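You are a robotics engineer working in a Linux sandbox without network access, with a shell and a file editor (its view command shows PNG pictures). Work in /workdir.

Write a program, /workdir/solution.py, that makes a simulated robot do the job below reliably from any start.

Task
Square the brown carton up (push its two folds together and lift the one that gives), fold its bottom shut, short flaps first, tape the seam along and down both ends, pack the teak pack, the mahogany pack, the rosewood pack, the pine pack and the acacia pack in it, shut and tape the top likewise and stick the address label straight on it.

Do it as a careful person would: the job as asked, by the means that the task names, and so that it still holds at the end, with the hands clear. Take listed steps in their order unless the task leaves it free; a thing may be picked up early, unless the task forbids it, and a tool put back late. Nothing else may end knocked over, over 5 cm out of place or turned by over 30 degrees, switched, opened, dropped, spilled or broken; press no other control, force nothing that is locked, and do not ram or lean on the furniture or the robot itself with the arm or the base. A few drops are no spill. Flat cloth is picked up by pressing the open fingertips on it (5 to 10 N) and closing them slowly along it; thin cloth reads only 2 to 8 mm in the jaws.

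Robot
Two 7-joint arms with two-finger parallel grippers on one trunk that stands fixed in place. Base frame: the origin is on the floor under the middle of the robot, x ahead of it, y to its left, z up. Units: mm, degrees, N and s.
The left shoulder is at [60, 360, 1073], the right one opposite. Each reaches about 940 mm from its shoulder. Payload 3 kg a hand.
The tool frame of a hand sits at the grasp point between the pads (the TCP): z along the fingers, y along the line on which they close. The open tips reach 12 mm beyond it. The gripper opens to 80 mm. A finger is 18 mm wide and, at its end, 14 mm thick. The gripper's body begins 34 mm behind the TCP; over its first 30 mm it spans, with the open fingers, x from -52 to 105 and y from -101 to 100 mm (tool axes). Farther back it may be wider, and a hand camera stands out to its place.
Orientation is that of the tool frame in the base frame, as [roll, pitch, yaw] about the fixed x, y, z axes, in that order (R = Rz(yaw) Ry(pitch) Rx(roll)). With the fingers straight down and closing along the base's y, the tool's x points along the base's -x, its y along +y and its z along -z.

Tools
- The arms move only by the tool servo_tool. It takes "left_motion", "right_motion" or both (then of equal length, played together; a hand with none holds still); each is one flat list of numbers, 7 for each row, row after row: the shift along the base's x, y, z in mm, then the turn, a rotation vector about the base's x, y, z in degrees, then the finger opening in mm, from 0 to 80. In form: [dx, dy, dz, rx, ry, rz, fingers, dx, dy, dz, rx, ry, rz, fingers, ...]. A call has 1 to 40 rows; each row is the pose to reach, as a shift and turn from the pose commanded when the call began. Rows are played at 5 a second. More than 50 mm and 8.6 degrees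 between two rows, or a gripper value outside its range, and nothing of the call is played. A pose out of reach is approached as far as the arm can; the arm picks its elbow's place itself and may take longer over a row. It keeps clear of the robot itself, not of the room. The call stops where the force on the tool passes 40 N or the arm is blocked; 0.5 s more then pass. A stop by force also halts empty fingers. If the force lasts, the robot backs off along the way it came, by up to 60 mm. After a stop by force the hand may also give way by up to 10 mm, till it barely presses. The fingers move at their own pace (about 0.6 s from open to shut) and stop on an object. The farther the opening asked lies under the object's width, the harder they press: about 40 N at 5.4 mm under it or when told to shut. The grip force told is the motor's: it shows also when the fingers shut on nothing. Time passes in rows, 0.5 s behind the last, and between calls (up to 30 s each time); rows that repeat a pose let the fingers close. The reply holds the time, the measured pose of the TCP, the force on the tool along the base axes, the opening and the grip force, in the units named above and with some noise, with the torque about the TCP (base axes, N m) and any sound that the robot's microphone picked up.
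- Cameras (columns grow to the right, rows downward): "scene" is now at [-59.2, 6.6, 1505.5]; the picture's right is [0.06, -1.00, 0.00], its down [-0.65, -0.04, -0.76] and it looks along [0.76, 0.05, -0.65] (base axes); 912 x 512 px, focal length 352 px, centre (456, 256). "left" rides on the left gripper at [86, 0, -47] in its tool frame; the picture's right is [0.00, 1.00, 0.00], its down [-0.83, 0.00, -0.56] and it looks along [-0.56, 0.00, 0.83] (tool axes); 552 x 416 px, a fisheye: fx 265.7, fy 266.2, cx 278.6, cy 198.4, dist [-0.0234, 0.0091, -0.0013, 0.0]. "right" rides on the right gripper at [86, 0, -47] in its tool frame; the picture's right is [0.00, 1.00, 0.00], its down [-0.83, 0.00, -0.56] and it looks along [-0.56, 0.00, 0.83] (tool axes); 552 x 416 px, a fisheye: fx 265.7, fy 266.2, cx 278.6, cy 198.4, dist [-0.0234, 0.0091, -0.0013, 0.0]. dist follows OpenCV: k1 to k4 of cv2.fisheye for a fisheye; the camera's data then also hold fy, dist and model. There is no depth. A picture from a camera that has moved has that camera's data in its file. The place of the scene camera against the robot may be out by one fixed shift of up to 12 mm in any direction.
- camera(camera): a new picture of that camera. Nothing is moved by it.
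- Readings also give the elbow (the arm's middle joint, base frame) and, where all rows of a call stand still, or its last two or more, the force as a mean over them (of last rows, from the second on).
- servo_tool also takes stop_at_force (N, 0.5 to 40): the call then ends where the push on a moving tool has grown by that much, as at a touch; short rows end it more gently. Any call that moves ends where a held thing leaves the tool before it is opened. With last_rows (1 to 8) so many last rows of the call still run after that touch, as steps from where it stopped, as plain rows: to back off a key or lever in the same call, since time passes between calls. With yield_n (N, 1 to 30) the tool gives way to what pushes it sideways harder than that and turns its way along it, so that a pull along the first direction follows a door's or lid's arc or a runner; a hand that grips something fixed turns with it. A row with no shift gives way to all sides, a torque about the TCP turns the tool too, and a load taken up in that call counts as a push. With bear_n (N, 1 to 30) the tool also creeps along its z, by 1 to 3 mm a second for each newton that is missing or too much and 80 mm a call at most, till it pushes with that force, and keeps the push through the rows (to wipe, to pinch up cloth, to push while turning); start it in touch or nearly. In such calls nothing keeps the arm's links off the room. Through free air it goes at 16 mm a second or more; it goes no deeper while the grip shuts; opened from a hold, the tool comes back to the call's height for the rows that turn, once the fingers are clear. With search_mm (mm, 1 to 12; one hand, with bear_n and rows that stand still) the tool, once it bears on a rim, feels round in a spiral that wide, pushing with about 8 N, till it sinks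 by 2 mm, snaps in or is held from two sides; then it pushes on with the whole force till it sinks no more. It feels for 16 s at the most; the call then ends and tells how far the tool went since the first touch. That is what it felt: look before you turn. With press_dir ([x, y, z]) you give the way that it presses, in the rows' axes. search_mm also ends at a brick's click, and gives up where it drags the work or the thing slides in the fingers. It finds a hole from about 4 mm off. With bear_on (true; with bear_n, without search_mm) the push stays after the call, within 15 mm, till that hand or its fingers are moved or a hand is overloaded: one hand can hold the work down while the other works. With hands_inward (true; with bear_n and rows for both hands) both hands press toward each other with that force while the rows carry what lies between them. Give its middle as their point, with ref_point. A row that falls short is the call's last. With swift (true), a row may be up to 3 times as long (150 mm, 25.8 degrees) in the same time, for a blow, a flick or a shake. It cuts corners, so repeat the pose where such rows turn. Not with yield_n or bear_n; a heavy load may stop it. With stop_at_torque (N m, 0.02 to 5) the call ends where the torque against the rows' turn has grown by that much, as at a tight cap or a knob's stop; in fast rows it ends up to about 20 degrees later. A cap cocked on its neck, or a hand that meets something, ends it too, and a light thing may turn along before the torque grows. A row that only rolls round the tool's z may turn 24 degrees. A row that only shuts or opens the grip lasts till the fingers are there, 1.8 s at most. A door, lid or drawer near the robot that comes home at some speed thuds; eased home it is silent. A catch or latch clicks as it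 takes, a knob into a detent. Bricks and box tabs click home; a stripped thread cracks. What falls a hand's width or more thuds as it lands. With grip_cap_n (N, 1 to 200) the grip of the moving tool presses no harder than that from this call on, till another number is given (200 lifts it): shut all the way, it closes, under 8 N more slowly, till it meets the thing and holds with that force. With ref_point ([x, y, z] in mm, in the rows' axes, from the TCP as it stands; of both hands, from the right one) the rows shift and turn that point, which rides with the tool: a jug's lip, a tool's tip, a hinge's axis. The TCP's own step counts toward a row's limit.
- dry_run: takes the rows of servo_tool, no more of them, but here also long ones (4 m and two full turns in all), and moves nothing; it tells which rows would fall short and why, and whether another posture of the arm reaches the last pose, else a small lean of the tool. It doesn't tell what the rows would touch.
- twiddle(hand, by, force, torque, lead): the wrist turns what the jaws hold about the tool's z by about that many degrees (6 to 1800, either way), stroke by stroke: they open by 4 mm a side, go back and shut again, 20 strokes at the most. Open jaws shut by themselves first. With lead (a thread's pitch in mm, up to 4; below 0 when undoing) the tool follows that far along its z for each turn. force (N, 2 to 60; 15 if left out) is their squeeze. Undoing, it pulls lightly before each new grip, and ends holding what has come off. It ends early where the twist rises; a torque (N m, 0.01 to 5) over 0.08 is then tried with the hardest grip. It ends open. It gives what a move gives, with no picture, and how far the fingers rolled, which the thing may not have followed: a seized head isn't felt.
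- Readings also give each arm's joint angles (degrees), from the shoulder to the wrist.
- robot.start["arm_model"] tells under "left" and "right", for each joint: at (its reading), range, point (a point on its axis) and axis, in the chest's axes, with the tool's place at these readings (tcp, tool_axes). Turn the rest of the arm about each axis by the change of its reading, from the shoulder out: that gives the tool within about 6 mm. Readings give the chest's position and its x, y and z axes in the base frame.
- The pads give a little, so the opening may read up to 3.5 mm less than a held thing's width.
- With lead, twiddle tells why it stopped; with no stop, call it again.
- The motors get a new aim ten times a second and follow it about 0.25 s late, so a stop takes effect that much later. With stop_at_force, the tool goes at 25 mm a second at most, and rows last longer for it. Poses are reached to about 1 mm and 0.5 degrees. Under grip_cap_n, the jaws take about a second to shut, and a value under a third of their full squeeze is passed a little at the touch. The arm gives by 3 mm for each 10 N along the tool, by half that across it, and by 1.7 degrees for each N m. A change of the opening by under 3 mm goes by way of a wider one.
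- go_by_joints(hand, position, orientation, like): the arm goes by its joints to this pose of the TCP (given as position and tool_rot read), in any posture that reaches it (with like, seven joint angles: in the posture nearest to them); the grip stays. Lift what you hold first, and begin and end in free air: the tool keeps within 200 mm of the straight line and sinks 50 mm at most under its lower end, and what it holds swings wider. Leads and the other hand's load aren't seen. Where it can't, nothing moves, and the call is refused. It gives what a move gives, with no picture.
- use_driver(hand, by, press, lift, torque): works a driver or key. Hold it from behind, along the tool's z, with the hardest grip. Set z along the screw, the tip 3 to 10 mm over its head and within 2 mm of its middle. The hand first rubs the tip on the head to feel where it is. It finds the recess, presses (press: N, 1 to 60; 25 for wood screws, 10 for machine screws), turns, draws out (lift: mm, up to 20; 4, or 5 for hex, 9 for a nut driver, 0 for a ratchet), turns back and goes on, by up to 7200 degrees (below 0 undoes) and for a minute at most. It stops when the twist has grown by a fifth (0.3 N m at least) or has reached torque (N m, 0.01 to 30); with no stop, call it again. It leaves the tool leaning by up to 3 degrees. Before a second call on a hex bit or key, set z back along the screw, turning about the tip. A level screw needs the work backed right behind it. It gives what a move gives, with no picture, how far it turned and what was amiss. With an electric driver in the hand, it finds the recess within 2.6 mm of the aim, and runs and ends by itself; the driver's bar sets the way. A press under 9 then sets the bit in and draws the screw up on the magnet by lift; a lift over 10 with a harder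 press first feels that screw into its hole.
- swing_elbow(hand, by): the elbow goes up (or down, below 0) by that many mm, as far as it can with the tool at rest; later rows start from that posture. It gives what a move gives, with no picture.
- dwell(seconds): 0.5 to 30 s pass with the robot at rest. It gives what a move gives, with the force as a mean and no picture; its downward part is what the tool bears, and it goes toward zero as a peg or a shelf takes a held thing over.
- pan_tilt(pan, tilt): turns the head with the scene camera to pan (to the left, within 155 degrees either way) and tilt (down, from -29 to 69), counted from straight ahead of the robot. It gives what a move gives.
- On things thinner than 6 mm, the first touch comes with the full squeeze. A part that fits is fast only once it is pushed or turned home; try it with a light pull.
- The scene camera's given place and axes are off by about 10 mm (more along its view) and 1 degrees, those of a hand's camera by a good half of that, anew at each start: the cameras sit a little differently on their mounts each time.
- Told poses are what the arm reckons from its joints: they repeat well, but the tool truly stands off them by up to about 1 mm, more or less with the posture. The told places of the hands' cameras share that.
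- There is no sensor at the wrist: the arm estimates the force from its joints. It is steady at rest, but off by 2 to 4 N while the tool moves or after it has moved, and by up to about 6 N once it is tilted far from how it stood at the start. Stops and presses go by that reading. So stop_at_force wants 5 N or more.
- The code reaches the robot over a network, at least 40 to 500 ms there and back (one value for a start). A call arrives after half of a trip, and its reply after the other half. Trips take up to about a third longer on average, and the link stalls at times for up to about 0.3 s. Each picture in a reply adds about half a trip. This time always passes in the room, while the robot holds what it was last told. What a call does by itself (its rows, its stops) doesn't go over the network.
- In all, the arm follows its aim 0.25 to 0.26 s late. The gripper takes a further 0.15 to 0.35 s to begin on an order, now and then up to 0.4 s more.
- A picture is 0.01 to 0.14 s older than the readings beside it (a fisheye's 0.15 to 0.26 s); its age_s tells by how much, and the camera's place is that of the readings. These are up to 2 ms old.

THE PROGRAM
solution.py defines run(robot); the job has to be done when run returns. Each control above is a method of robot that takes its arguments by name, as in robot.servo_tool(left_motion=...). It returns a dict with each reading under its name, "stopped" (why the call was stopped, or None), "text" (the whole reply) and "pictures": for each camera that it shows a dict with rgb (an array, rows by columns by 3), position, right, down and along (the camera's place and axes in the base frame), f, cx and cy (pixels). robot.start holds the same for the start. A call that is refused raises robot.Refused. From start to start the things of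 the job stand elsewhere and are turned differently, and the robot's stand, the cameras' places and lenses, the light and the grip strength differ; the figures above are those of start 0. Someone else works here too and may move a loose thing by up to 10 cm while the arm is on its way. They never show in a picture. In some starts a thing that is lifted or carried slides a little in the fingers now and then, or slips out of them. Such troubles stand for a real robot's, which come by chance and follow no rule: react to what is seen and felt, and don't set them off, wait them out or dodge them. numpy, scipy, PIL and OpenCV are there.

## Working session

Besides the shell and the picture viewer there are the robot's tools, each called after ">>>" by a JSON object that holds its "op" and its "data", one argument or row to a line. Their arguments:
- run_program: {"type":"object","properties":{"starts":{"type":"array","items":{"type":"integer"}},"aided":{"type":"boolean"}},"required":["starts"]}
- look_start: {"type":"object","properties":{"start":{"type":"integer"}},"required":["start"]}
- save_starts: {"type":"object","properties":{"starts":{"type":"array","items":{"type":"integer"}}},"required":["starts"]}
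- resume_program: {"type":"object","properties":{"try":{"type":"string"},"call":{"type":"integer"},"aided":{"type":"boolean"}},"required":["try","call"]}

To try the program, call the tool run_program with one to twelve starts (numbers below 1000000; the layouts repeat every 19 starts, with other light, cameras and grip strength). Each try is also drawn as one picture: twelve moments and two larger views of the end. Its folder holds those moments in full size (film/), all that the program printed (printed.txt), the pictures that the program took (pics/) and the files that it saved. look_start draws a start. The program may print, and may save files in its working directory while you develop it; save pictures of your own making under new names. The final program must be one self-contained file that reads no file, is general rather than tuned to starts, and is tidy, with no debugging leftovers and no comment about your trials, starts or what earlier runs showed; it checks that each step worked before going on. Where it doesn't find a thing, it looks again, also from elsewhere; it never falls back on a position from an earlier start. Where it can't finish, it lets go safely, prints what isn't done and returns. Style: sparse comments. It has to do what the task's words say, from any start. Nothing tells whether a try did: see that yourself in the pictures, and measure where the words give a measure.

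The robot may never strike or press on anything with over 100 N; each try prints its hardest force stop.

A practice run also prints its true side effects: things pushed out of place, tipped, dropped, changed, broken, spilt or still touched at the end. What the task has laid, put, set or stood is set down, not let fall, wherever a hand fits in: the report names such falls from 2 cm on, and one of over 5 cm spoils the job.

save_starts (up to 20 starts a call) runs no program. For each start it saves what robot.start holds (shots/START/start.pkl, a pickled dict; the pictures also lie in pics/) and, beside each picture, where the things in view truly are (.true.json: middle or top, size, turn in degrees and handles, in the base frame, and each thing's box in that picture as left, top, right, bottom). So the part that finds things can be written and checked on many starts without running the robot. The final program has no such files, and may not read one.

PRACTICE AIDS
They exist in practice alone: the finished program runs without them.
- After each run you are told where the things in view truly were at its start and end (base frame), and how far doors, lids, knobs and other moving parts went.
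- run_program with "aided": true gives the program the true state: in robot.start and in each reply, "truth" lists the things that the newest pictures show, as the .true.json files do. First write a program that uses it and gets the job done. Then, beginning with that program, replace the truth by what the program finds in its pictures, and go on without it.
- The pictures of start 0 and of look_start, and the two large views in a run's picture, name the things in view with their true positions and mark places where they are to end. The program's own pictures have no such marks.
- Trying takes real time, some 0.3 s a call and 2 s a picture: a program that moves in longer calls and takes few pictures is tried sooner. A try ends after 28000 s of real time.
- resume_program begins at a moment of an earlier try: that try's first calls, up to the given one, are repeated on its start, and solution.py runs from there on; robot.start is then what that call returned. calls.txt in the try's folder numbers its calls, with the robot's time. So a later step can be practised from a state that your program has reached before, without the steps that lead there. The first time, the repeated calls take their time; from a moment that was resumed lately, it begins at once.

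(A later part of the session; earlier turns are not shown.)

```bash
cd /workdir/dev; sed -n 1,380p p3.py
```

```text
# The things

WOODS = ('teak', 'mahogany', 'rosewood', 'pine', 'acacia')
LONG, WIDE, CARD = 121.5, 87., 1.75
BASE = LONG + CARD, WIDE + CARD
BOTTOM_UP, UPRIGHT = 183., 98.2
PACK, FLOOR, FEEDER, HUB = 28., 3.5, 75., 54.5
LABEL = 114.6, 76.6
STANDING = {'on edge': 46, 'on end': 96, 'propped': 48}


def banded(wood, width, height, light='', solid=True):
    return [Part(light + colour, (u, 0), (size, width), height, solid=solid) for colour, u, size in ((wood, -35.5, 25), ('white', 0, 47), (wood, 35.5, 25))]


def wheel(u, z, radius):
    """A roll of tape that stands on its rim."""
    part = Part('tape', (u, 0), (1.4 * radius, 48), (z - .7 * radius, z + .7 * radius))
    part.corners = np.array([A(u + radius * cos(t), v, TABLE + z + radius * sin(t)) for t in range(0, 360, 15) for v in (-24, 24)])
    return part


LOOKS = {
    'tape gun': Look({'lying': [Part('red', (-89, -17.5), (130, 22), (16, 42)), Part('red', (35.5, 9.5), (76, 76), HUB, disc=True)]}, range(-180, 180, 5), .5),
    'label': Look({'fed': [Part('white', (0, 0), LABEL, FEEDER)]}, range(-90, 90, 5), .62),
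    **{wood: Look({'lying': banded(wood, 46, PACK)}, range(-90, 90, 8), .4) for wood in WOODS},
}
FALLEN = {
    'tape gun': [LOOKS['tape gun'],
                 Look({'flipped': [Part('red', (-98, 17.5), (112, 22), (8, 30)), Part('red', (35, -36), (52, 18), 52)]}, range(-180, 180, 5), .55),
                 Look({'on edge': [wheel(37, 56, 55.5), wheel(114, 149, 14), Part('red', (-112, 0), (64, 30), 32)]}, range(108, 253, 6), .27)],
    **{wood: [Look({'lying': banded(wood, 46, PACK), 'on edge': banded(wood, PACK, 46), 'propped': banded(wood, 46, 48, solid=False)}, range(-90, 90, 8), .4),
              Look({'on end': [Part(wood, (0, 0), (46, PACK), (72, 96))]}, range(-90, 90, 8), .55)] for wood in WOODS},
}
PACKED = {wood: Look({top: banded(wood, 46 if top % PACK == 0 else PACK, FLOOR + top, 'dim ', False) for top in (PACK, 46, 2 * PACK, 3 * PACK)},
                     range(-90, 90, 8), .5) for wood in WOODS}


def lying(*angles):
    """The unfolded carton on its side, opened by so many degrees."""
    return Look({t: [Part('brown', (0, 0), (273, 240 - 6 * cos(t) + 7 * sin(t)), A(.5, 7, 0, 7) + 170 * sin(t) * A(0, 0, 1, 1), 85 * cos(t) * A(1, 1, -1, -1))]
                 for t in angles}, range(-48, 49, 3), .35)


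def footprint(name, at, yaw, shape='lying', *_):
    if name == 'tape gun':
        k = 1 if shape == 'lying' else -1
        return [patch(at, yaw, (0, 0), (36, 11 * k), 56), patch(at, yaw, (48, 42), (106, -22 * k)), patch(at, yaw, (72, 12), (-84, -17 * k))]
    return [patch(at, yaw, (71, 60), (14, 0)) if name == 'label' else patch(at, yaw, (48, 23))]


def on_gun(gun, u, v, z):
    return gun.at + rot(Z, gun.yaw) @ A(u, v if gun.shape == 'lying' else -v, z)


class Box:
    """A standing carton: its middle on the table, s along the seam, n across it, its upper creases at rim."""

    def __init__(self, c, yaw, hinge):
        self.c, self.yaw, self.hinge = A(c[0], c[1], TABLE), yaw, hinge
        self.s, self.n = heading(yaw), heading(yaw - 90)
        self.rim = self.c + Z * hinge
        self.top = self.rim + Z * 5.3
        self.base = [patch(self.c, yaw, BASE)]

    def facing(self, yaw):
        return Box(self.c, yaw + wrap(self.yaw - yaw, 180), self.hinge)


def seam_hold(box, h):
    """A fingertip on each long flap, at the seam's near end."""
    R = frame(-Z * cos(35) - box.s * sin(35), box.s)
    return box.top + box.s * 95 + Z * h - R @ A(9, 0, 12), R, 80


def side_hold(box, h, out=0):
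    R = frame(-Z * cos(40) - box.n * sin(40), box.n)
    return box.top + box.n * (58 + out) - box.s * 10 + Z * h - R @ A(9, 0, 12), R, 60


def at_fold(tip, e, side, tilt, ahead, opening):
    R = frame(-Z * cos(tilt) - side * e * sin(tilt), side * e)
    return tip + np.cross(e, Z) * ahead - R @ A(-9, 0, 12), R, opening


def gun_grip(u, w, at, opening=0):
    """The hand on the gun's handle, pitched so that the handle's end bears on the camera and can't sag."""
    return at, frame(np.cross(u, w) * cos(19) + u * sin(19), -u), opening


def gun_pick(gun):
    return gun_grip(heading(gun.yaw), heading(gun.yaw - 90), on_gun(gun, -38, -17, 29), 50)


def label_grip(tip, u, pitch, side, skew, opening=0):
    R = frame(u * cos(pitch) - Z * sin(pitch), side * np.cross(Z, u)) @ rot(Y, skew)
    return tip - R[:, 2] * 12, R, opening


# The job

INWARD = {'left': -1, 'right': 1}
NEAR = 780.
SEAM = 184.
ACROSS, PLAY = 26.5, (22, 31)  # How far past the open carton's middle the hand fits in.


class Job:
    def __init__(self, robot):
        self.b = Bot(robot)
        self.seen, self.lifted, self.packed, self.middle = {}, set(), [], 0.
        self.carton = self.box = self.place = self.gun_home = self.strip_begun = None

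    def steps(self):
        def seal(end, bend):
            return [(f"fold the {end}'s short flaps", self.fold_short, *bend),
                    ('turn the carton', self.swing, SEAM - 180),
                    (f"fold the {end}'s long flaps", self.fold_long),
                    (f"tape the {end}'s seam and one end", self.tape, True),
                    ('turn the carton round', self.spin, SEAM + 180),
                    (f"tape the {end}'s other end", self.tape, False)]

        return [('find the things', self.take_stock),
                ('square the carton', self.square),
                ('stand it bottom up', self.stand_up),
                *seal('bottom', (160, 0, 4)),
                ('turn the carton', self.spin, 270),
                ('lay it on its side', self.lay_down),
                ('stand it upright', self.set_upright),
                *[(f'pack the {wood} pack', self.pack, wood) for wood in WOODS],
                ('bring the carton to the middle', self.centre),
                *seal('top', (141, 9, 25)),
                ('stick the label on', self.label),
                ('put the tape gun back', self.tidy)]

    def attempt(self, step, *arguments):
        """Tries a step a few times; tells what went wrong last, or None."""
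        for _ in range(6):
            try:
                return step(*arguments)
            except (Trouble, self.b.robot.Refused) as trouble:
                why = trouble
                self.withdraw()
        return why

    def withdraw(self):
        """Sets down what the hands hold and brings them up clear."""
        b = self.b
        quietly = contextlib.suppress(Trouble, b.robot.Refused)
        apart = (b.aim['left'][0] - b.aim['right'][0]) * FLAT
        if norm(apart) < 330 and all(b.aim[h][2] for h in HANDS):
            with quietly:
                b.go(*[shifted(b.aim[h], unit(apart) * k * 18) for h, k in zip(HANDS, (1, -1))], step=10)
        for h in HANDS:
            with quietly:
                if b.holds(h):
                    b.mv(h, up(b.aim[h], TABLE + 24 - b.aim[h][0][2]), stop_at_force=10)
            with quietly:
                if b.aim[h][2] == 0:
                    b.grip(h, 58)
            with quietly:
                b.mv(h, at_height(b.aim[h], 1030), step=25)
        with quietly:
            b.park()

    # Finding

    def take_stock(self):
        """Calibrates the hands' cameras, takes the carton as the measure of colour and finds everything."""
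        b = self.b
        b.park()
        scene = b.shoot('scene')
        scene.card = card_by_table([scene], 0)
        flat = find([scene], lying(2), A(720, 0), (170, 450))
        self.middle = flat.at[1] + 25 if flat else 0.
        pics = {h: [] for h in HANDS}
        for yaw, *lean in ((0, 2), (0, 48), (70, 28), (0, 28, 25), (0, 28, -25), (-70, 28)):
            b.go(*[eye_pose(A(610, self.middle + k * 290, 1070), yaw * k, *lean) for k in (1, -1)], hold=1)
            for h in HANDS:
                pics[h].append(b.shoot(h).pic)

        def cams(h): return [Cam(p, b.mount[h], b.card.get(h)) for p in pics[h]]

        for h in HANDS:
            b.mount[h] = mount_error(pics[h])
            b.card[h] = card_by_table(cams(h), self.middle)
        flat = find(cams('left') + cams('right'), lying(2), A(720, self.middle), (170, 300))
        expect(flat, 'the flat carton is nowhere to be seen')
        self.carton = flat.at
        for h in HANDS:
            b.card[h] = colour_of(cams(h), plane(flat.at + Z * 10, heading(flat.yaw), heading(flat.yaw + 90), range(-110, 111, 5), range(-170, 171, 5)), .7)
        views = {h: cams(h) for h in HANDS}
        for name, look in LOOKS.items():
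            found = best(find(views[h], look, A(755, self.middle + k * 330), (215, 390)) for h, k in zip(HANDS, (1, -1)))
            self.seen[name] = found if found and found.score > .55 else self.survey(look)
        self.gun_home = self.seen['tape gun']

    def survey(self, *looks):
        """Searches the whole table from several places."""
        b, found = self.b, None
        for x, y, yaw in ((600, 270, 0), (680, 170, 0), (620, 430, -30)):
            b.reach(SAFE, **{h: eye_pose(b.nearer(h, A(x, self.middle + k * y, 1130), 650), yaw * k, 0) for h, k in zip(HANDS, (1, -1))})
            found = best([found] + [find_any([b.shoot(h)], looks, A(745, self.middle), (235, 720)) for h in HANDS])
            if found and found.score > .55:
                break
        expect(found, 'it is nowhere to be seen')
        return found

    def locate(self, name, hover, z):
        """Looks at a thing from the poses that hover gives for it, till it is where the hands came to see it."""
        b, looks = self.b, FALLEN[name] if name in self.lifted else [LOOKS[name]]
        for _ in range(5):
            at, yaw, *_ = self.seen[name]
            poses = hover(at, yaw)
            b.reach(z, **poses)
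            found = find_any([b.shoot(h) for h in poses], looks, at, 130)
            self.seen[name] = found or self.survey(*looks)
            if found and norm(found.at - at) < 15 and abs(wrap(found.yaw - yaw, 180)) < 15:
                return found
        raise Trouble(f"the {name} can't be made out")

    def see_carton(self, look, at, z):
        """Looks at the carton from both sides, till it is where the hands came to see it."""
        b = self.b
        for _ in range(4):
            eyes = [A(at[0] - 130, at[1] + k * 250, SAFE + 45) for k in (1, -1)]
            poses = {h: eye_pose(eye, bearing(at - eye), -5) for h, eye in zip(HANDS, eyes)}
            if any(norm(b.aim[h][0] - poses[h][0]) > 40 for h in HANDS):
                b.reach(z, **poses)
            found = find([b.shoot(h) for h in HANDS], look, at, 130)
            if found and norm(found.at - at) < 40:
                return found
            at = (found or self.survey(look)).at
        raise Trouble("the carton can't be made out")

    def see_box(self, half=BASE):
        """Measures the standing carton; its yaw is the one nearest to what was expected."""
        box = self.box
        shapes = {flaps: [Part('brown', (0, 0), 2 * A(*half), (1, box.hinge + flaps))] for flaps in (3, 85)}
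        found = self.see_carton(Look(shapes, range(0, 180, 4), .22), box.c, box.rim[2] + 130)
        self.box = Box(found.at, found.yaw, box.hinge).facing(box.yaw)
        return self.box

    def others(self, *but):
        return [p for name, pose in self.seen.items() if name not in but for p in footprint(name, *pose)]

    def choose_place(self, turns=range(0, 180, 20)):
        """The place nearest the robot's middle where the carton has room to turn."""
        gun = self.seen['tape gun']
        others = self.others() + footprint('tape gun', gun.at + self.gun_shift(gun, []), *gun[1:])

        def cost(c):
            free = room([patch(c, turn, BASE) for turn in turns], others)
            return abs(c[1] + 20) / 10 + (675 - c[0]) / 3 + max(0, 30 - free) + 3 * max(0, 12 - free)
        self.place = min((A(x, y, TABLE) for x in (660, 675) for y in range(-170, 171, 10)), key=cost)

    # Setting the carton up

    def square(self):
        for _ in range(5):
            at, yaw, t, _ = self.see_carton(lying(*range(2, 24, 2), *range(25, 80, 6), *range(80, 101, 4)), self.carton, 960)
            self.carton, e = at, heading(yaw + 90)
            if t > 82:
                return
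            if t < 5:
                self.squeeze_folds(at + e * 85 * cos(t), yaw)
            else:
                self.lift_fold(at + e * 85 * cos(t), yaw, t)
        raise Trouble("the carton doesn't stay square")

    def finger_room(self, at, yaw, openings):
        """Where along a fold's wall, and how far apart, the fingers find room."""
        def cost(choice):
            ahead, opening = choice
            return max(0, 15 - room([patch(at, yaw, (opening / 2 + 20, 17), (ahead, 0))], self.others())) + (abs(ahead) - opening) / 20
        return min(((a, g) for g in openings for a in range(-36, 37, 6) if abs(a) + g / 2 < 38), key=cost)

    def squeeze_folds(self, o, yaw):
        """Pushes the folds together till the right one rises; o is the middle of the wall that lies on the table."""
        b, e = self.b, heading(yaw + 90)
        left, right = self.finger_room(o + e * 143, yaw, (2, 30, 60)), self.finger_room(o - e * 302, yaw, (2, 30))

        def hands(t, pre, right_pre=None):
            shift, tilt = 170 * (cos(2) - cos(t)), lerp(t, [40, 66], [5, 22])
            return (at_fold(o + e * (120 + 3.5 * sin(t) - shift - pre) + Z * (1.3 + 18 * sin(tilt) + 2.5 * ramp(t, 22, 38)), e, 1, tilt, *left),
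                    at_fold(o + e * (-121.5 - 170 * cos(t) - shift + (pre if right_pre is None else right_pre)) + Z * (170 * sin(t) - 1), e, -1, -12, *right))

        b.reach(900, **{h: up(p, 60) for h, p in zip(HANDS, hands(2, -7))})
        b.go(*hands(2, -7), step=8)
        expect(max(b.give(h)[2] for h in HANDS) < 4, "the fingers don't reach the table")
        b.go(*hands(2, 16), step=4, hold=2)
        expect((b.give('left') - b.give('right')) @ e > 12, "the folds aren't between the hands")
        b.both([hands(t, lerp(t, [4, 10, 22], [16, 9, 3])) for t in (3, 4, 5, 6, 7, 8, 10, 12, *range(15, 67, 3))], hold=1)
        b.robot.dwell(seconds=6)
        b.both([hands(t, lerp(t, [12, 30], [-8, 0]), 0) for t in range(62, 9, -4)] + [[up(p, z) for p in hands(10, -8, -6)] for z in (0, 70)])

    def lift_fold(self, o, yaw, rest):
        """Lifts the right fold far past square, since the card springs back."""
        b, f, e, first = self.b, heading(yaw), heading(yaw + 90), min(rest - 1, 25)
        fingers = self.finger_room(o + e * 143, yaw, (2, 30, 60))
        ahead, _ = self.finger_room(o - e * (145 + 170 * cos(first)), yaw, [0])

        def foot(t): return -120 - 170 * (cos(first) - cos(min(t, 75)))

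        def left(t, pre):
            rise = lerp(t, [25, 75], [0, 12])
            tilt = max(5 + rise, t - 40)
            return at_fold(o + e * (foot(t) + 240 * cos(rise) + 3.5 * sin(t + rise) - pre - 4 * sin(tilt)) + Z * (3 + 240 * sin(rise)), e, 1, tilt, *fingers)

        def corner(at, t, rock, pre, down):
            u, v, wall = e * cos(rock) + Z * sin(rock), Z * cos(rock) - e * sin(rock), t + rock
            R = frame(-v * cos(12) + u * sin(12), -f)
            touch = -3.5 * sin(wall) + (9 - 3.5 * cos(wall)) * .21 if wall < 78 else max((9 * cos(wall) - 3.5) / sin(wall), -9.2)
            return o + f * ahead + e * (at - 170 * cos(t)) + Z * (3.5 + 170 * sin(t)) + u * (touch + pre) - v * (9 + down) - R @ A(0, -30, 12), R, 60

        def right(t, pre=1., down=None):
            return corner(foot(t), t, lerp(t, [25, 75, 88, 100], [0, 12, 12, 0]), pre, lerp(t, [75, 88, 110, 130], [1, 7, 5, 3]) if down is None else down)

        way = [corner(-120, t, 0, -8, 0) for t in np.linspace(rest - 1, first, 1 + int((rest - first) / 4))]
        b.reach(930, right=up(way[0], 45), left=up(left(first, -8), 40 + 170 * sin(rest)))
        b.mv('right', *way, step=9)
        b.mv('left', up(left(first, -8), 30))
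        b.mv('left', left(first, -8), step=8)
        b.go(left(first, 4), right(first, 4), step=6, hold=1)
        expect((b.give('left') - b.give('right')) @ e > 2.5, "the folds aren't between the hands")
        b.both([(left(t, pre), right(t, pre)) for t in np.linspace(first, 88, 28)[1:] for pre in [lerp(t, [6, 12, 25, 80, 92], [4, 6, 3, 2.5, 1])]], hold=1)
        b.go([shifted(b.aim['left'], e * a + Z * z) for a, z in ((0, -15), (8, -20), (25, -15), (50, 30), (150, 160))],
             [right(t) for t in (90, 93, 96, 100, 100)], step=12)
        b.mv('right', *map(right, np.arange(100, 133, 2.5)), hold=2)
        b.robot.dwell(seconds=15)
        off = shifted(right(100, -2, -2), Z * 4 - e * 30)
        b.mv('right', *[right(t, -2, -2) for t in range(130, 100, -5)], off)
        b.mv('right', shifted(off, e * 70), step=8, hold=1)
        b.mv('right', shifted(off, e * 55), shifted(off, e * 55 + Z * 80))
        self.carton = o + e * (foot(90) + 124)

    def roll(self, middle, yaw, grip, to):
        """Takes the carton by its end walls and turns it a quarter away from the robot; middle and to are the walls'."""
        b, s, n = self.b, heading(yaw), heading(yaw - 90)

        def hands(pre, Q=np.eye(3), d=0):
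            poses = []
            for k in (1, -1):
                R = frame(-s * k * cos(25) + n * sin(25), -n)
                poses.append(turned((middle + grip + s * k * (123.5 - pre) - R @ A(9, 0, 12), R, 10), middle, Q, d))
            return poses

        def held():
            expect((b.give('left') - b.give('right')) @ unit(b.pos('left') - b.pos('right')) > 7, "the carton isn't between the hands")

        b.reach(1000, **{h: up(p, 45) for h, p in zip(HANDS, hands(-40))})
        b.go(*hands(-15), step=20)
        b.go(*hands(7), step=6, hold=2)
        held()
        way = []
        for a in (0, 5, 15, 30, 45, 60, 75, 85, 90):
            z = lerp(a, [0, 15, 45, 75, 90], [max(860, middle[2] + 20), 905, 935, max(900, to[2] + 35), to[2] + 15])
            k = ramp(a, 15, 85)
            way.append(hands(7, rot(Z, (90 - yaw) * k) @ rot(s, a), (to - middle) * FLAT * k + Z * (z - middle[2])))
        b.both(way, hold=1)
        held()
        Q = rot(Z, 90 - yaw) @ rot(s, 90)
        b.go(*hands(7, Q, to - middle - Z), step=5, hold=1)
        b.go(*hands(-8, Q, to - middle - Z), step=5)
        b.go(*[[p, at_height(p, 1000)] for p in hands(-40, Q, to - middle + Z * 30)])

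    def stand_up(self):
        at, yaw, _, _ = self.see_carton(lying(88, 92), self.carton, 1000)
        self.choose_place()
        self.roll(at + Z * 88.5, yaw + 90, Z * 67, self.place + Z * 137)
        self.box = Box(self.place, 90, BOTTOM_UP)

    def lay_down(self):
        box = self.see_box().facing(90)
        self.roll(box.c + Z * 135, box.yaw, Z * 21 - box.n * 10, self.place + X * 42 + Z * 88.5)
        self.box = Box(self.place, 90, 2 * WIDE)

    def set_upright(self):
```

```bash
cd /workdir/dev; sed -n 381,740p p3.py
```

```text
        box = self.see_box((BASE[0], 94.5)).facing(90)
        self.roll(box.c + box.n * 42 + Z * 88.5, box.yaw, Z * 67 - box.n * 35, self.place + Z * 53.3)
        self.box = Box(self.place, 90, UPRIGHT)

    # Turning it

    def swing(self, yaw, to=None):
        """Turns and slides the open carton by its near long flap."""
        b, to = self.b, self.place if to is None else to
        for _ in range(4):
            box = self.see_box().facing((90 + yaw) / 2)
            if norm(box.c - to) < 8 and abs(box.yaw - yaw) < 5:
                return
            pinch = box.rim - box.n * WIDE + Z * 70, frame(-Z, box.s), 44
            b.reach(pinch[0][2] + 60, left=up(pinch, 40), right=PARK['right'])
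            b.mv('left', pinch, step=10)
            b.grip('left', 0)
            expect(b.gap('left') > 1, "the flap isn't between the fingers")
            n = int(max(abs(yaw - box.yaw) / 4.5, norm(to - box.c) / 12)) + 2
            b.mv('left', *[turned(up(pinch, 1), box.c, rot(Z, (yaw - box.yaw) * t), (to - box.c) * t)[:2] for t in np.linspace(0, 1, n)], hold=1)
            b.grip('left', 44)
            b.mv('left', up(b.aim['left'], 60))
            self.box = Box(to, yaw, box.hinge)
        raise Trouble("the carton doesn't follow the hand")

    def centre(self):
        self.choose_place()
        self.swing(90)

    def spin(self, yaw):
        """Turns the shut carton between both hands, by one pair of walls after the other."""
        b, first = self.b, 45 - 1.6 * bearing(self.place)
        for _ in range(3):
            box = self.see_box()
            if norm(box.c - self.place) < 15 and abs(yaw - box.yaw) < 5:
                return
            while abs(yaw - box.yaw) + norm(box.c - self.place) > 1e-3:
                quarters = int(np.floor((box.yaw - first + 1) / 90))
                side = box.yaw - 90 * quarters
                turn = min(yaw - box.yaw, first + 90 - side)

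                def hands(pre, t=0., lift=0):
                    poses = []
                    for n in (heading(side), -heading(side)):
                        R = frame(-Z * cos(8) - n * sin(8), n)
                        pose = box.top + n * (BASE[quarters % 2] - pre) + Z * (lift - 24) - R @ A(-9, 0, 12), R, 70
                        poses.append(turned(pose, box.c, rot(Z, turn * t), (self.place - box.c) * t))
                    return poses

                b.reach(box.top[2] + 45, **dict(zip(HANDS, hands(-14, 0, 35))))
                b.go(*hands(-14), step=12)
                b.go(*hands(4.5), step=6, hold=1)
                expect((b.give('left') - b.give('right')) @ heading(side) > 3, "the carton isn't between the hands")
                b.both([hands(4.5, t) for t in np.linspace(0, 1, int(abs(turn) / 6 + norm(self.place - box.c) / 15) + 2)], hold=1)
                b.both([hands(-2, 1), hands(-14, 1), hands(-14, 1, 55)], step=25)
                self.box = box = Box(self.place, box.yaw + turn, box.hinge)
        raise Trouble("the carton doesn't follow the hands")

    # Shutting it

    def fold_short(self, most, push, wait):
        """Bends both short flaps far into the carton, so that they spring back no higher than level."""
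        b, box = self.b, self.see_box().facing(90)

        def hands(a, h):
            return [(box.rim + k * box.s * (LONG - a + 54) + box.n * 26 + Z * (h + 12), frame(-Z, -box.n), 80) for k in (1, -1)]

        def both(path, **options): b.both([hands(*p) for p in path], **options)

        def touch(t):
            if t <= 90:
                d = lerp(t, [0, 90], [56, 45])
                return A(d * sin(t) - CARD * cos(t), d * cos(t) + CARD * sin(t))
            a = lerp(t, [90, 130, 150, 165], [45, 45, 32, 24])
            return A(a, CARD / sin(t) - (a - 14) * np.tan(np.radians(t - 90)))

        b.reach(box.rim[2] + 130, **dict(zip(HANDS, hands(-25, 100))))
        both([(-25, 60)], step=15)
        press = A(-.6, -.8) * push
        both([(-6, 56), *map(touch, (*range(0, 130, 6), *np.linspace(130, most, 8))), touch(most) + press / 2, touch(most) + press], hold=2)
        felt = min(norm(b.give(h)) for h in HANDS)
        b.robot.dwell(seconds=wait)
        both([*map(touch, np.linspace(most, 90, 6)), (42, 20), (35, 50), (0, 120)], step=25)
        expect(felt > 2, "a short flap wasn't under the finger")

    def fold_long(self):
        b, box = self.b, self.see_box().facing(SEAM)

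        def hands(t, pre, d=58):
            poses = []
            for n in (box.n, -box.n):
                R = frame(-Z * cos(30) - n * sin(30), n)
                along, out = Z * cos(t) - n * sin(t), n * cos(t) + Z * sin(t)
                poses.append((box.rim + Z * 3.5 + n * WIDE + along * d + out * (CARD + 9 * abs(R[:, 0] @ out) - pre) - R[:, 2] * 12, R, 60))
            return poses

        def both(path, **options): b.both([hands(*p) for p in path], **options)

        b.reach(box.rim[2] + 135, **dict(zip(HANDS, hands(0, -20, 100))))
        both([(0, -18)], step=15)
        both([(0, -5), *[(t, 1) for t in (*range(0, 81, 5), 84, 87, 90)], (90, 4)], hold=5)
        gives = [b.give(h)[2] for h in HANDS]
        both([*[(t, -3) for t in range(85, 36, -8)], (37, -25, 110)])
        expect(min(gives) > 1.5 and max(gives) < 9, "the long flaps don't lie flat")

    # Taping

    def lean(self, h, at):
        """The tilt of the fingers away from the shoulder that brings a far point within reach."""
        return rot(np.cross(at - self.b.shoulder[h], Z), lerp(self.b.span(h, at), [770, 870], [0, 28]))

    def awry(self, gun):
        return gun.shape == 'flipped' or abs(wrap(gun.yaw - bearing(gun.at - self.b.shoulder['right']))) > 80

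    def gun_shift(self, gun, walls):
        """The least shift of the gun that leaves the hand room on its handle."""
        tall = footprint('label', *self.seen['label']) + walls
        hand = on_gun(gun, -62, -17, 0)

        def cost(d):
            free = room([patch(hand + d, gun.yaw, (45, 101))], tall) + (0 if d.any() else 4)
            beyond = max(0, self.b.span('right', hand + d) - NEAR, self.b.span('right', gun.at + d) - 835) + max(0, 590 - (gun.at + d)[0])
            return norm(d) + 6 * (max(0, 8 - free) + beyond) + 9 * max(0, 5 - room(footprint('tape gun', gun.at + d, *gun[1:]), tall)) * d.any()
        return min((heading(gun.yaw + t) * d for t in range(0, 360, 30) for d in range(0, 101, 10)), key=cost)

    def see_gun(self):
        def behind(at, yaw):
            out = bearing(at - self.b.shoulder['right'])
            height, yaw = 235 if abs(wrap(yaw - out)) < 80 else 350, out + np.clip(wrap(yaw - out, 180), -60, 60)
            return {'right': eye_pose(self.b.nearer('right', at - heading(yaw) * 125 + Z * height, 680), yaw, 0)}
        return self.locate('tape gun', behind, 950)

    def slide_gun(self, gun, by):
        """Slides the gun under the fingertips, which press on the middle of its roll."""
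        b, hub = self.b, on_gun(gun, 35.5, 9.5, HUB if gun.shape == 'lying' else HUB + 4)
        out = bearing(hub - b.shoulder['right'])
        turn = max(range(-75, 76, 25), key=lambda t: min(15, room([patch(p, out + t, (75, 101), (-25, 0)) for p in (hub, hub + by)], self.box.base)) - abs(t) / 10)
        R = self.lean('right', max(hub, hub + by, key=lambda p: b.span('right', p))) @ frame(-Z, -heading(out + turn))
        pose = hub + Z * (A(9, 32, 0) @ np.abs(R[2])) - R[:, 2] * 12, R, 36
        b.reach(950, right=up(pose, 60))
        b.mv('right', up(pose, 8), step=25)
        depth = self.bear(pose, Z, 4.5)
        b.mv('right', shifted(pose, by - Z * depth), step=6, hold=1)
        b.mv('right', shifted(pose, by + Z * 60), step=25)
        self.seen['tape gun'] = gun._replace(at=gun.at + by)

    def roomy(self, gun):
        return gun._replace(at=gun.at + self.gun_shift(gun, self.box.base))

    def gun_spot(self, shape):
        return self.roomy(Found(A(640, self.gun_home.at[1], TABLE), 0, shape, 1))

    def on_handle(self, gun, u, to, turn):
        """The upright hand on the handle, the way round from which its wrist can make that turn."""
        at = on_gun(gun, u, -17.5, 29 if gun.shape == 'lying' else 18)
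        return min(((at, frame(-Z, heading(gun.yaw + k)), 50) for k in (0, 180)),
                   key=lambda pose: max(abs(self.b.roll('right', p) + 45) for p in (pose, (to, turn @ pose[1]))))

    def grip_gun(self, pose, cap=200):
        b = self.b
        self.lifted.add('tape gun')
        b.reach(950, right=up(pose, 45))
        b.mv('right', pose, hold=1, stop_at_force=15)
        b.mv('right', (None, None, 0), hold=3 if cap > 40 else 6, grip_cap_n=cap)
        if not 18 < b.gap('right') < 29:
            b.grip('right', 60)
            raise Trouble("the gun isn't between the fingers")

    def put_gun(self, pose, gun):
        b = self.b
        b.mv('right', up(pose, 16)[:2], step=6)
        with contextlib.suppress(Trouble):
            b.mv('right', up(pose, 1)[:2], step=2.5, hold=1, stop_at_force=12)
        b.grip('right', 50)
        self.seen['tape gun'] = gun
        b.mv('right', up(b.aim['right'], 60), step=25)

    def turn_gun(self, gun):
        """Carries the gun to a free spot and lays it there with its handle toward the robot."""
        b, spot, Q = self.b, self.gun_spot(gun.shape), rot(Z, -gun.yaw)
        pose = self.on_handle(gun, -75, spot.at, Q)
        to = turned(pose, gun.at, Q, spot.at - gun.at)
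        self.grip_gun(pose)
        b.mv('right', up(pose, 150)[:2], step=12)
        b.mv('right', (b.nearer('right', b.aim['right'][0], 740),))
        b.reach(self.box.top[2] + 130, right=up(to, 130)[:2])
        self.put_gun(to, spot)

    def flip_gun(self, gun):
        """Lifts the gun by its handle's end, so that it swings down in a light grip, turns it and lays it down hub up."""
        b, spot, length, Q = self.b, self.gun_spot('lying'), 292, rot(Z, 180 - gun.yaw)
        nose = on_gun(spot, length - 140, -17.5, 0)
        pose = self.on_handle(gun, -140, nose + Z * length, Q)
        try:
            self.grip_gun(pose, 12)
            b.mv('right', (on_gun(gun, -90, -17.5, 200),), (on_gun(gun, -40, -17.5, length + 25),), (nose - X * 60 + Z * (length + 25),), step=15)
            b.mv('right', (None, Q @ pose[1]), turn=6)
            b.mv('right', *[(nose + rot(Y, -t) @ A(29 * ramp(t, 5, 45), 0, length), rot(Y, lerp(t, [10, 90], [-25, 0])) @ Q @ pose[1]) for t in range(10, 91, 5)],
                 step=12, hold=1)
            b.grip('right', 50)
        finally:
            b.mv('right', (None,), grip_cap_n=200)
        self.seen['tape gun'] = spot

    def tip_gun(self, gun):
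        """Takes a gun that stands on edge by its roller, draws it to a free spot and tips it over, hub up."""
        b, spot = self.b, self.roomy(Found(A(680, self.gun_home.at[1], TABLE), 180, 'lying', 1))
        roller, to = gun.at + heading(gun.yaw) * 114 + Z * 149, on_gun(spot, 141, -15, 0)

        def hand(at, yaw, t):
            side = heading(yaw - 90)
            return at, frame(-Z * cos(50 - t) + side * sin(50 - t), -side)

        self.grip_gun((roller, self.lean('right', roller) @ hand(roller, gun.yaw, 0)[1], 60))
        b.mv('right', (roller + Z * 10,), (A(roller[0], min(roller[1], to[1]), roller[2] + 10),), hand(to + Z * 159, 180, 0), step=12)
        b.mv('right', *[hand(to + Z * (149 * cos(t) + 29 * sin(t) + 6), 180 + t / 3, t) for t in range(5, 61, 5)], hold=1)
        b.grip('right', 60, hold=3)
        self.seen['tape gun'] = spot
        b.mv('right', at_height(b.aim['right'], 1000), step=25)

    def ready_gun(self):
        """Sees to it that the gun lies hub up, with room for the hand."""
        for tries in range(7, -1, -1):
            gun = self.see_gun()
            by, end = self.gun_shift(gun, self.box.base), on_gun(gun, -140, -17, 0)
            end_free = room([patch(end, gun.yaw, (35, 101))], footprint('label', *self.seen['label']) + self.box.base) > 5
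            if gun.shape == 'on edge':
                self.tip_gun(gun)
            elif gun.shape == 'flipped' and end_free and self.b.span('right', end) < NEAR - 30:
                self.flip_gun(gun)
            elif by.any() and tries > 3:
                self.slide_gun(gun, by * 1.1)
            elif self.awry(gun):
                self.turn_gun(gun)
            else:
                return gun
        raise Trouble("the gun doesn't lie as it should")

    def bear(self, pose, normal, give):
        """Presses the right hand on a face till the arm gives by that much; tells how far past the pose its aim then is."""
        depth = give
        for _ in range(6):
            self.b.mv('right', shifted(pose, -normal * depth), step=3, hold=2)
            short = give - self.b.give('right') @ normal
            if abs(short) < .8:
                return depth
            depth += 1.1 * short
        raise Trouble("the hand doesn't feel what it should bear on")

    def lay_strip(self, box, roller, begin, whole):
        b, end, self.strip_begun = self.b, BASE[0] + 13, True
        b.sounds.clear()
        sink = self.bear(roller(begin, 13, -10), Z, 4.2)
        if whole:
            b.mv('right', roller(15, 13 - sink, -10), step=8, hold=1)
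            expect('rip' in b.sounds, "the tape doesn't take")
            b.mv('left', seam_hold(box, 5), shifted(seam_hold(box, 40), box.s * 25), shifted(seam_hold(box, 60), box.s * 30 + box.n * 150),
                 side_hold(box, 50, 45), side_hold(box, 8), step=30)
            b.mv('left', side_hold(box, -6), step=3, hold=1)
            sink += self.bear(roller(15, 17.2 - sink, -10), Z, 4.2) - 4.2
        b.mv('right', roller(end - 18, 13 - sink, -10), step=8, hold=1)
        r = 18.5 - sink
        try:
            b.mv('right', *[roller(BASE[0] + r * sin(a), r * cos(a), -10 - 80 * a / 90) for a in (0, 22, 45, 68, 90)], roller(BASE[0] + r, -9, -90))
            wall = BASE[0] + r - 1.5
            wall -= self.bear(roller(wall, -9, -90), box.s, 3.6)
            b.mv('right', roller(wall, -47, -90), step=4, hold=2)
            b.sounds.clear()
            b.mv('right', roller(wall + 9, -49, -75), roller(wall + 8, -52, -60), roller(wall + 5, -54, -48))
            for a, lean in ((1.5, -42), (-2.5, -40), (-6.5, -38)):
                if 'snap' not in b.sounds:
                    b.mv('right', roller(wall + a, -54, lean), step=4, turn=3, hold=1)
        finally:
            if b.holds('right'):
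                b.mv('right', shifted(b.aim['right'], box.s * 30), roller(end + 22, 45, -28), shifted(roller(40, 55, -25), -box.n * 110))

    def tape(self, whole):
        """Lays a strip toward the robot and down the near end: over the whole seam, or from its last third."""
        b, box = self.b, self.see_box().facing(SEAM)
        self.box, begin = box, -88 if whole else 35
        hold = seam_hold if whole else side_hold

        def roller(a, z, lean):
            u, w = box.s * sin(lean) - Z * cos(lean), box.s * cos(lean) + Z * sin(lean)
            return gun_grip(u, w, box.top + box.s * a + Z * z - u * 179 - w * 33)

        if self.strip_begun and self.taped(box, begin):
            return
        pick, home = gun_pick(self.ready_gun()), self.roomy(self.gun_home)
        rest, beside = gun_pick(home)[:2], shifted(roller(0, 40, -20), -box.n * 170)
        level = A(650, box.c[1] - 250, TABLE + 120), rest[1]
        back = []
        self.grip_gun(pick)
        try:
            b.mv('right', up(pick, 60)[:2], step=10)
            b.mv('right', at_height(pick, level[0][2])[:2], (A(pick[0][0], *level[0][1:]),), level, step=30)
            b.reach(box.top[2] + 130, left=hold(box, 70))
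            b.mv('left', hold(box, 8), step=10)
            b.mv('left', hold(box, -6), step=3)
            back = [beside, level]
            b.mv('right', beside, roller(begin, 40, -10))
            b.mv('right', roller(begin, 24, -10), step=15)
            self.lay_strip(box, roller, begin, whole)
        finally:
            if b.holds('right'):
                b.mv('right', up(b.aim['right'], 15), *back)
                b.mv('left', at_height(b.aim['left'], box.top[2] + 130), step=30)
                b.mv('right', at_height(rest, level[0][2]), up(rest, 50), step=30)
                self.put_gun(rest, home)
            else:
                hung = b.pos('right')[2] > level[0][2] + 40
                self.seen['tape gun'] = home._replace(at=b.pos('right') * FLAT + X * (130 if hung else 40) + Z * TABLE, yaw=180 * hung)
        expect(self.taped(box, begin), "the tape doesn't cover the seam and the end")

    def taped(self, box, begin):
        self.strip_begun = False
        self.b.reach(box.top[2] + 110, left=PARK['left'], right=eye_pose(box.top + box.s * 250 + Z * 190, SEAM - 180, -8))
        cam = self.b.shoot('right')
        lines = (plane(box.top, box.n, box.s, (-55, -11, 11, 55), np.arange(begin + 25, LONG - 5, 3)),
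                 plane(box.top + box.s * BASE[0], box.n, -Z, (-55, -11, 11, 55), np.arange(10, 40, 2)))
        return all(np.mean(yellow[:, 1:3].min(1) - yellow[:, ::3].mean(1) > .12) > .85 for line in lines for yellow in [cam.at(cam.tint[2], line)])

    def tidy(self):
        gun = self.see_gun()
        if self.awry(gun) or norm(self.gun_home.at - gun.at) > 150:
            self.turn_gun(self.ready_gun())
            gun = self.see_gun()
        if norm(self.gun_home.at - gun.at) > 25:
            self.slide_gun(gun, self.gun_home.at - gun.at)
        self.b.park()

    # Packing

    def pack_grip(self, h, at, yaw):
        return min(((at + Z * 25, frame(-Z, heading(yaw + k)), 66) for k in (0, 180)), key=lambda p: abs(self.b.roll(h, p) + 20))

    def hand_room(self, h, at, facing, more=0):
        """What the hand and wrist cover, up to the flaps' height, with the camera on the side they are facing."""
        return [patch(at, facing, half, (shift, 0)) for half, shift in (((32, 102 + more), 0), ((80, 40 + more), 27))] + \
               [patch(at, bearing(at - self.b.shoulder[h]), (100, 58), (-45, 0))]

    def pack_room(self, h, at, yaw, more=0):
        return self.hand_room(h, at, bearing(self.pack_grip(h, at, yaw)[1][:, 0]), more)

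    def box_place(self, keep_free, others, h=None):
        """The nearest place to slide the carton to that leaves these patches free and, for a hand, is in its reach."""
        box = self.box.facing(90)
        for c in [box.c] + sorted((A(x, y, TABLE) for x in (645, 675) for y in range(-160, 321, 20)), key=lambda c: norm(c - box.c)):
            moved = c is not box.c
            base = [patch(c, 90, BASE)] if moved else box.base
            if (not h or self.b.span(h, c + X * 30) < NEAR - 10 * moved) and room(base, keep_free) > 6 + 10 * moved:
                if not moved or room([patch(p, 90, BASE) for p in np.linspace(c, box.c, 6, endpoint=False)], others) > min(10, room(box.base, others)):
                    return c

    def plan_pack(self, wood):
        """Which hand takes the pack, whereto it is drawn first if it lies badly, and where the carton has to stand for that."""
        at, yaw, shape, _ = self.seen[wood]
        others, plans = self.others(wood), []
        hands = sorted((h for h in HANDS if self.b.span(h, at) < 910), key=lambda h: self.b.span(h, at))
        for h in hands:
```

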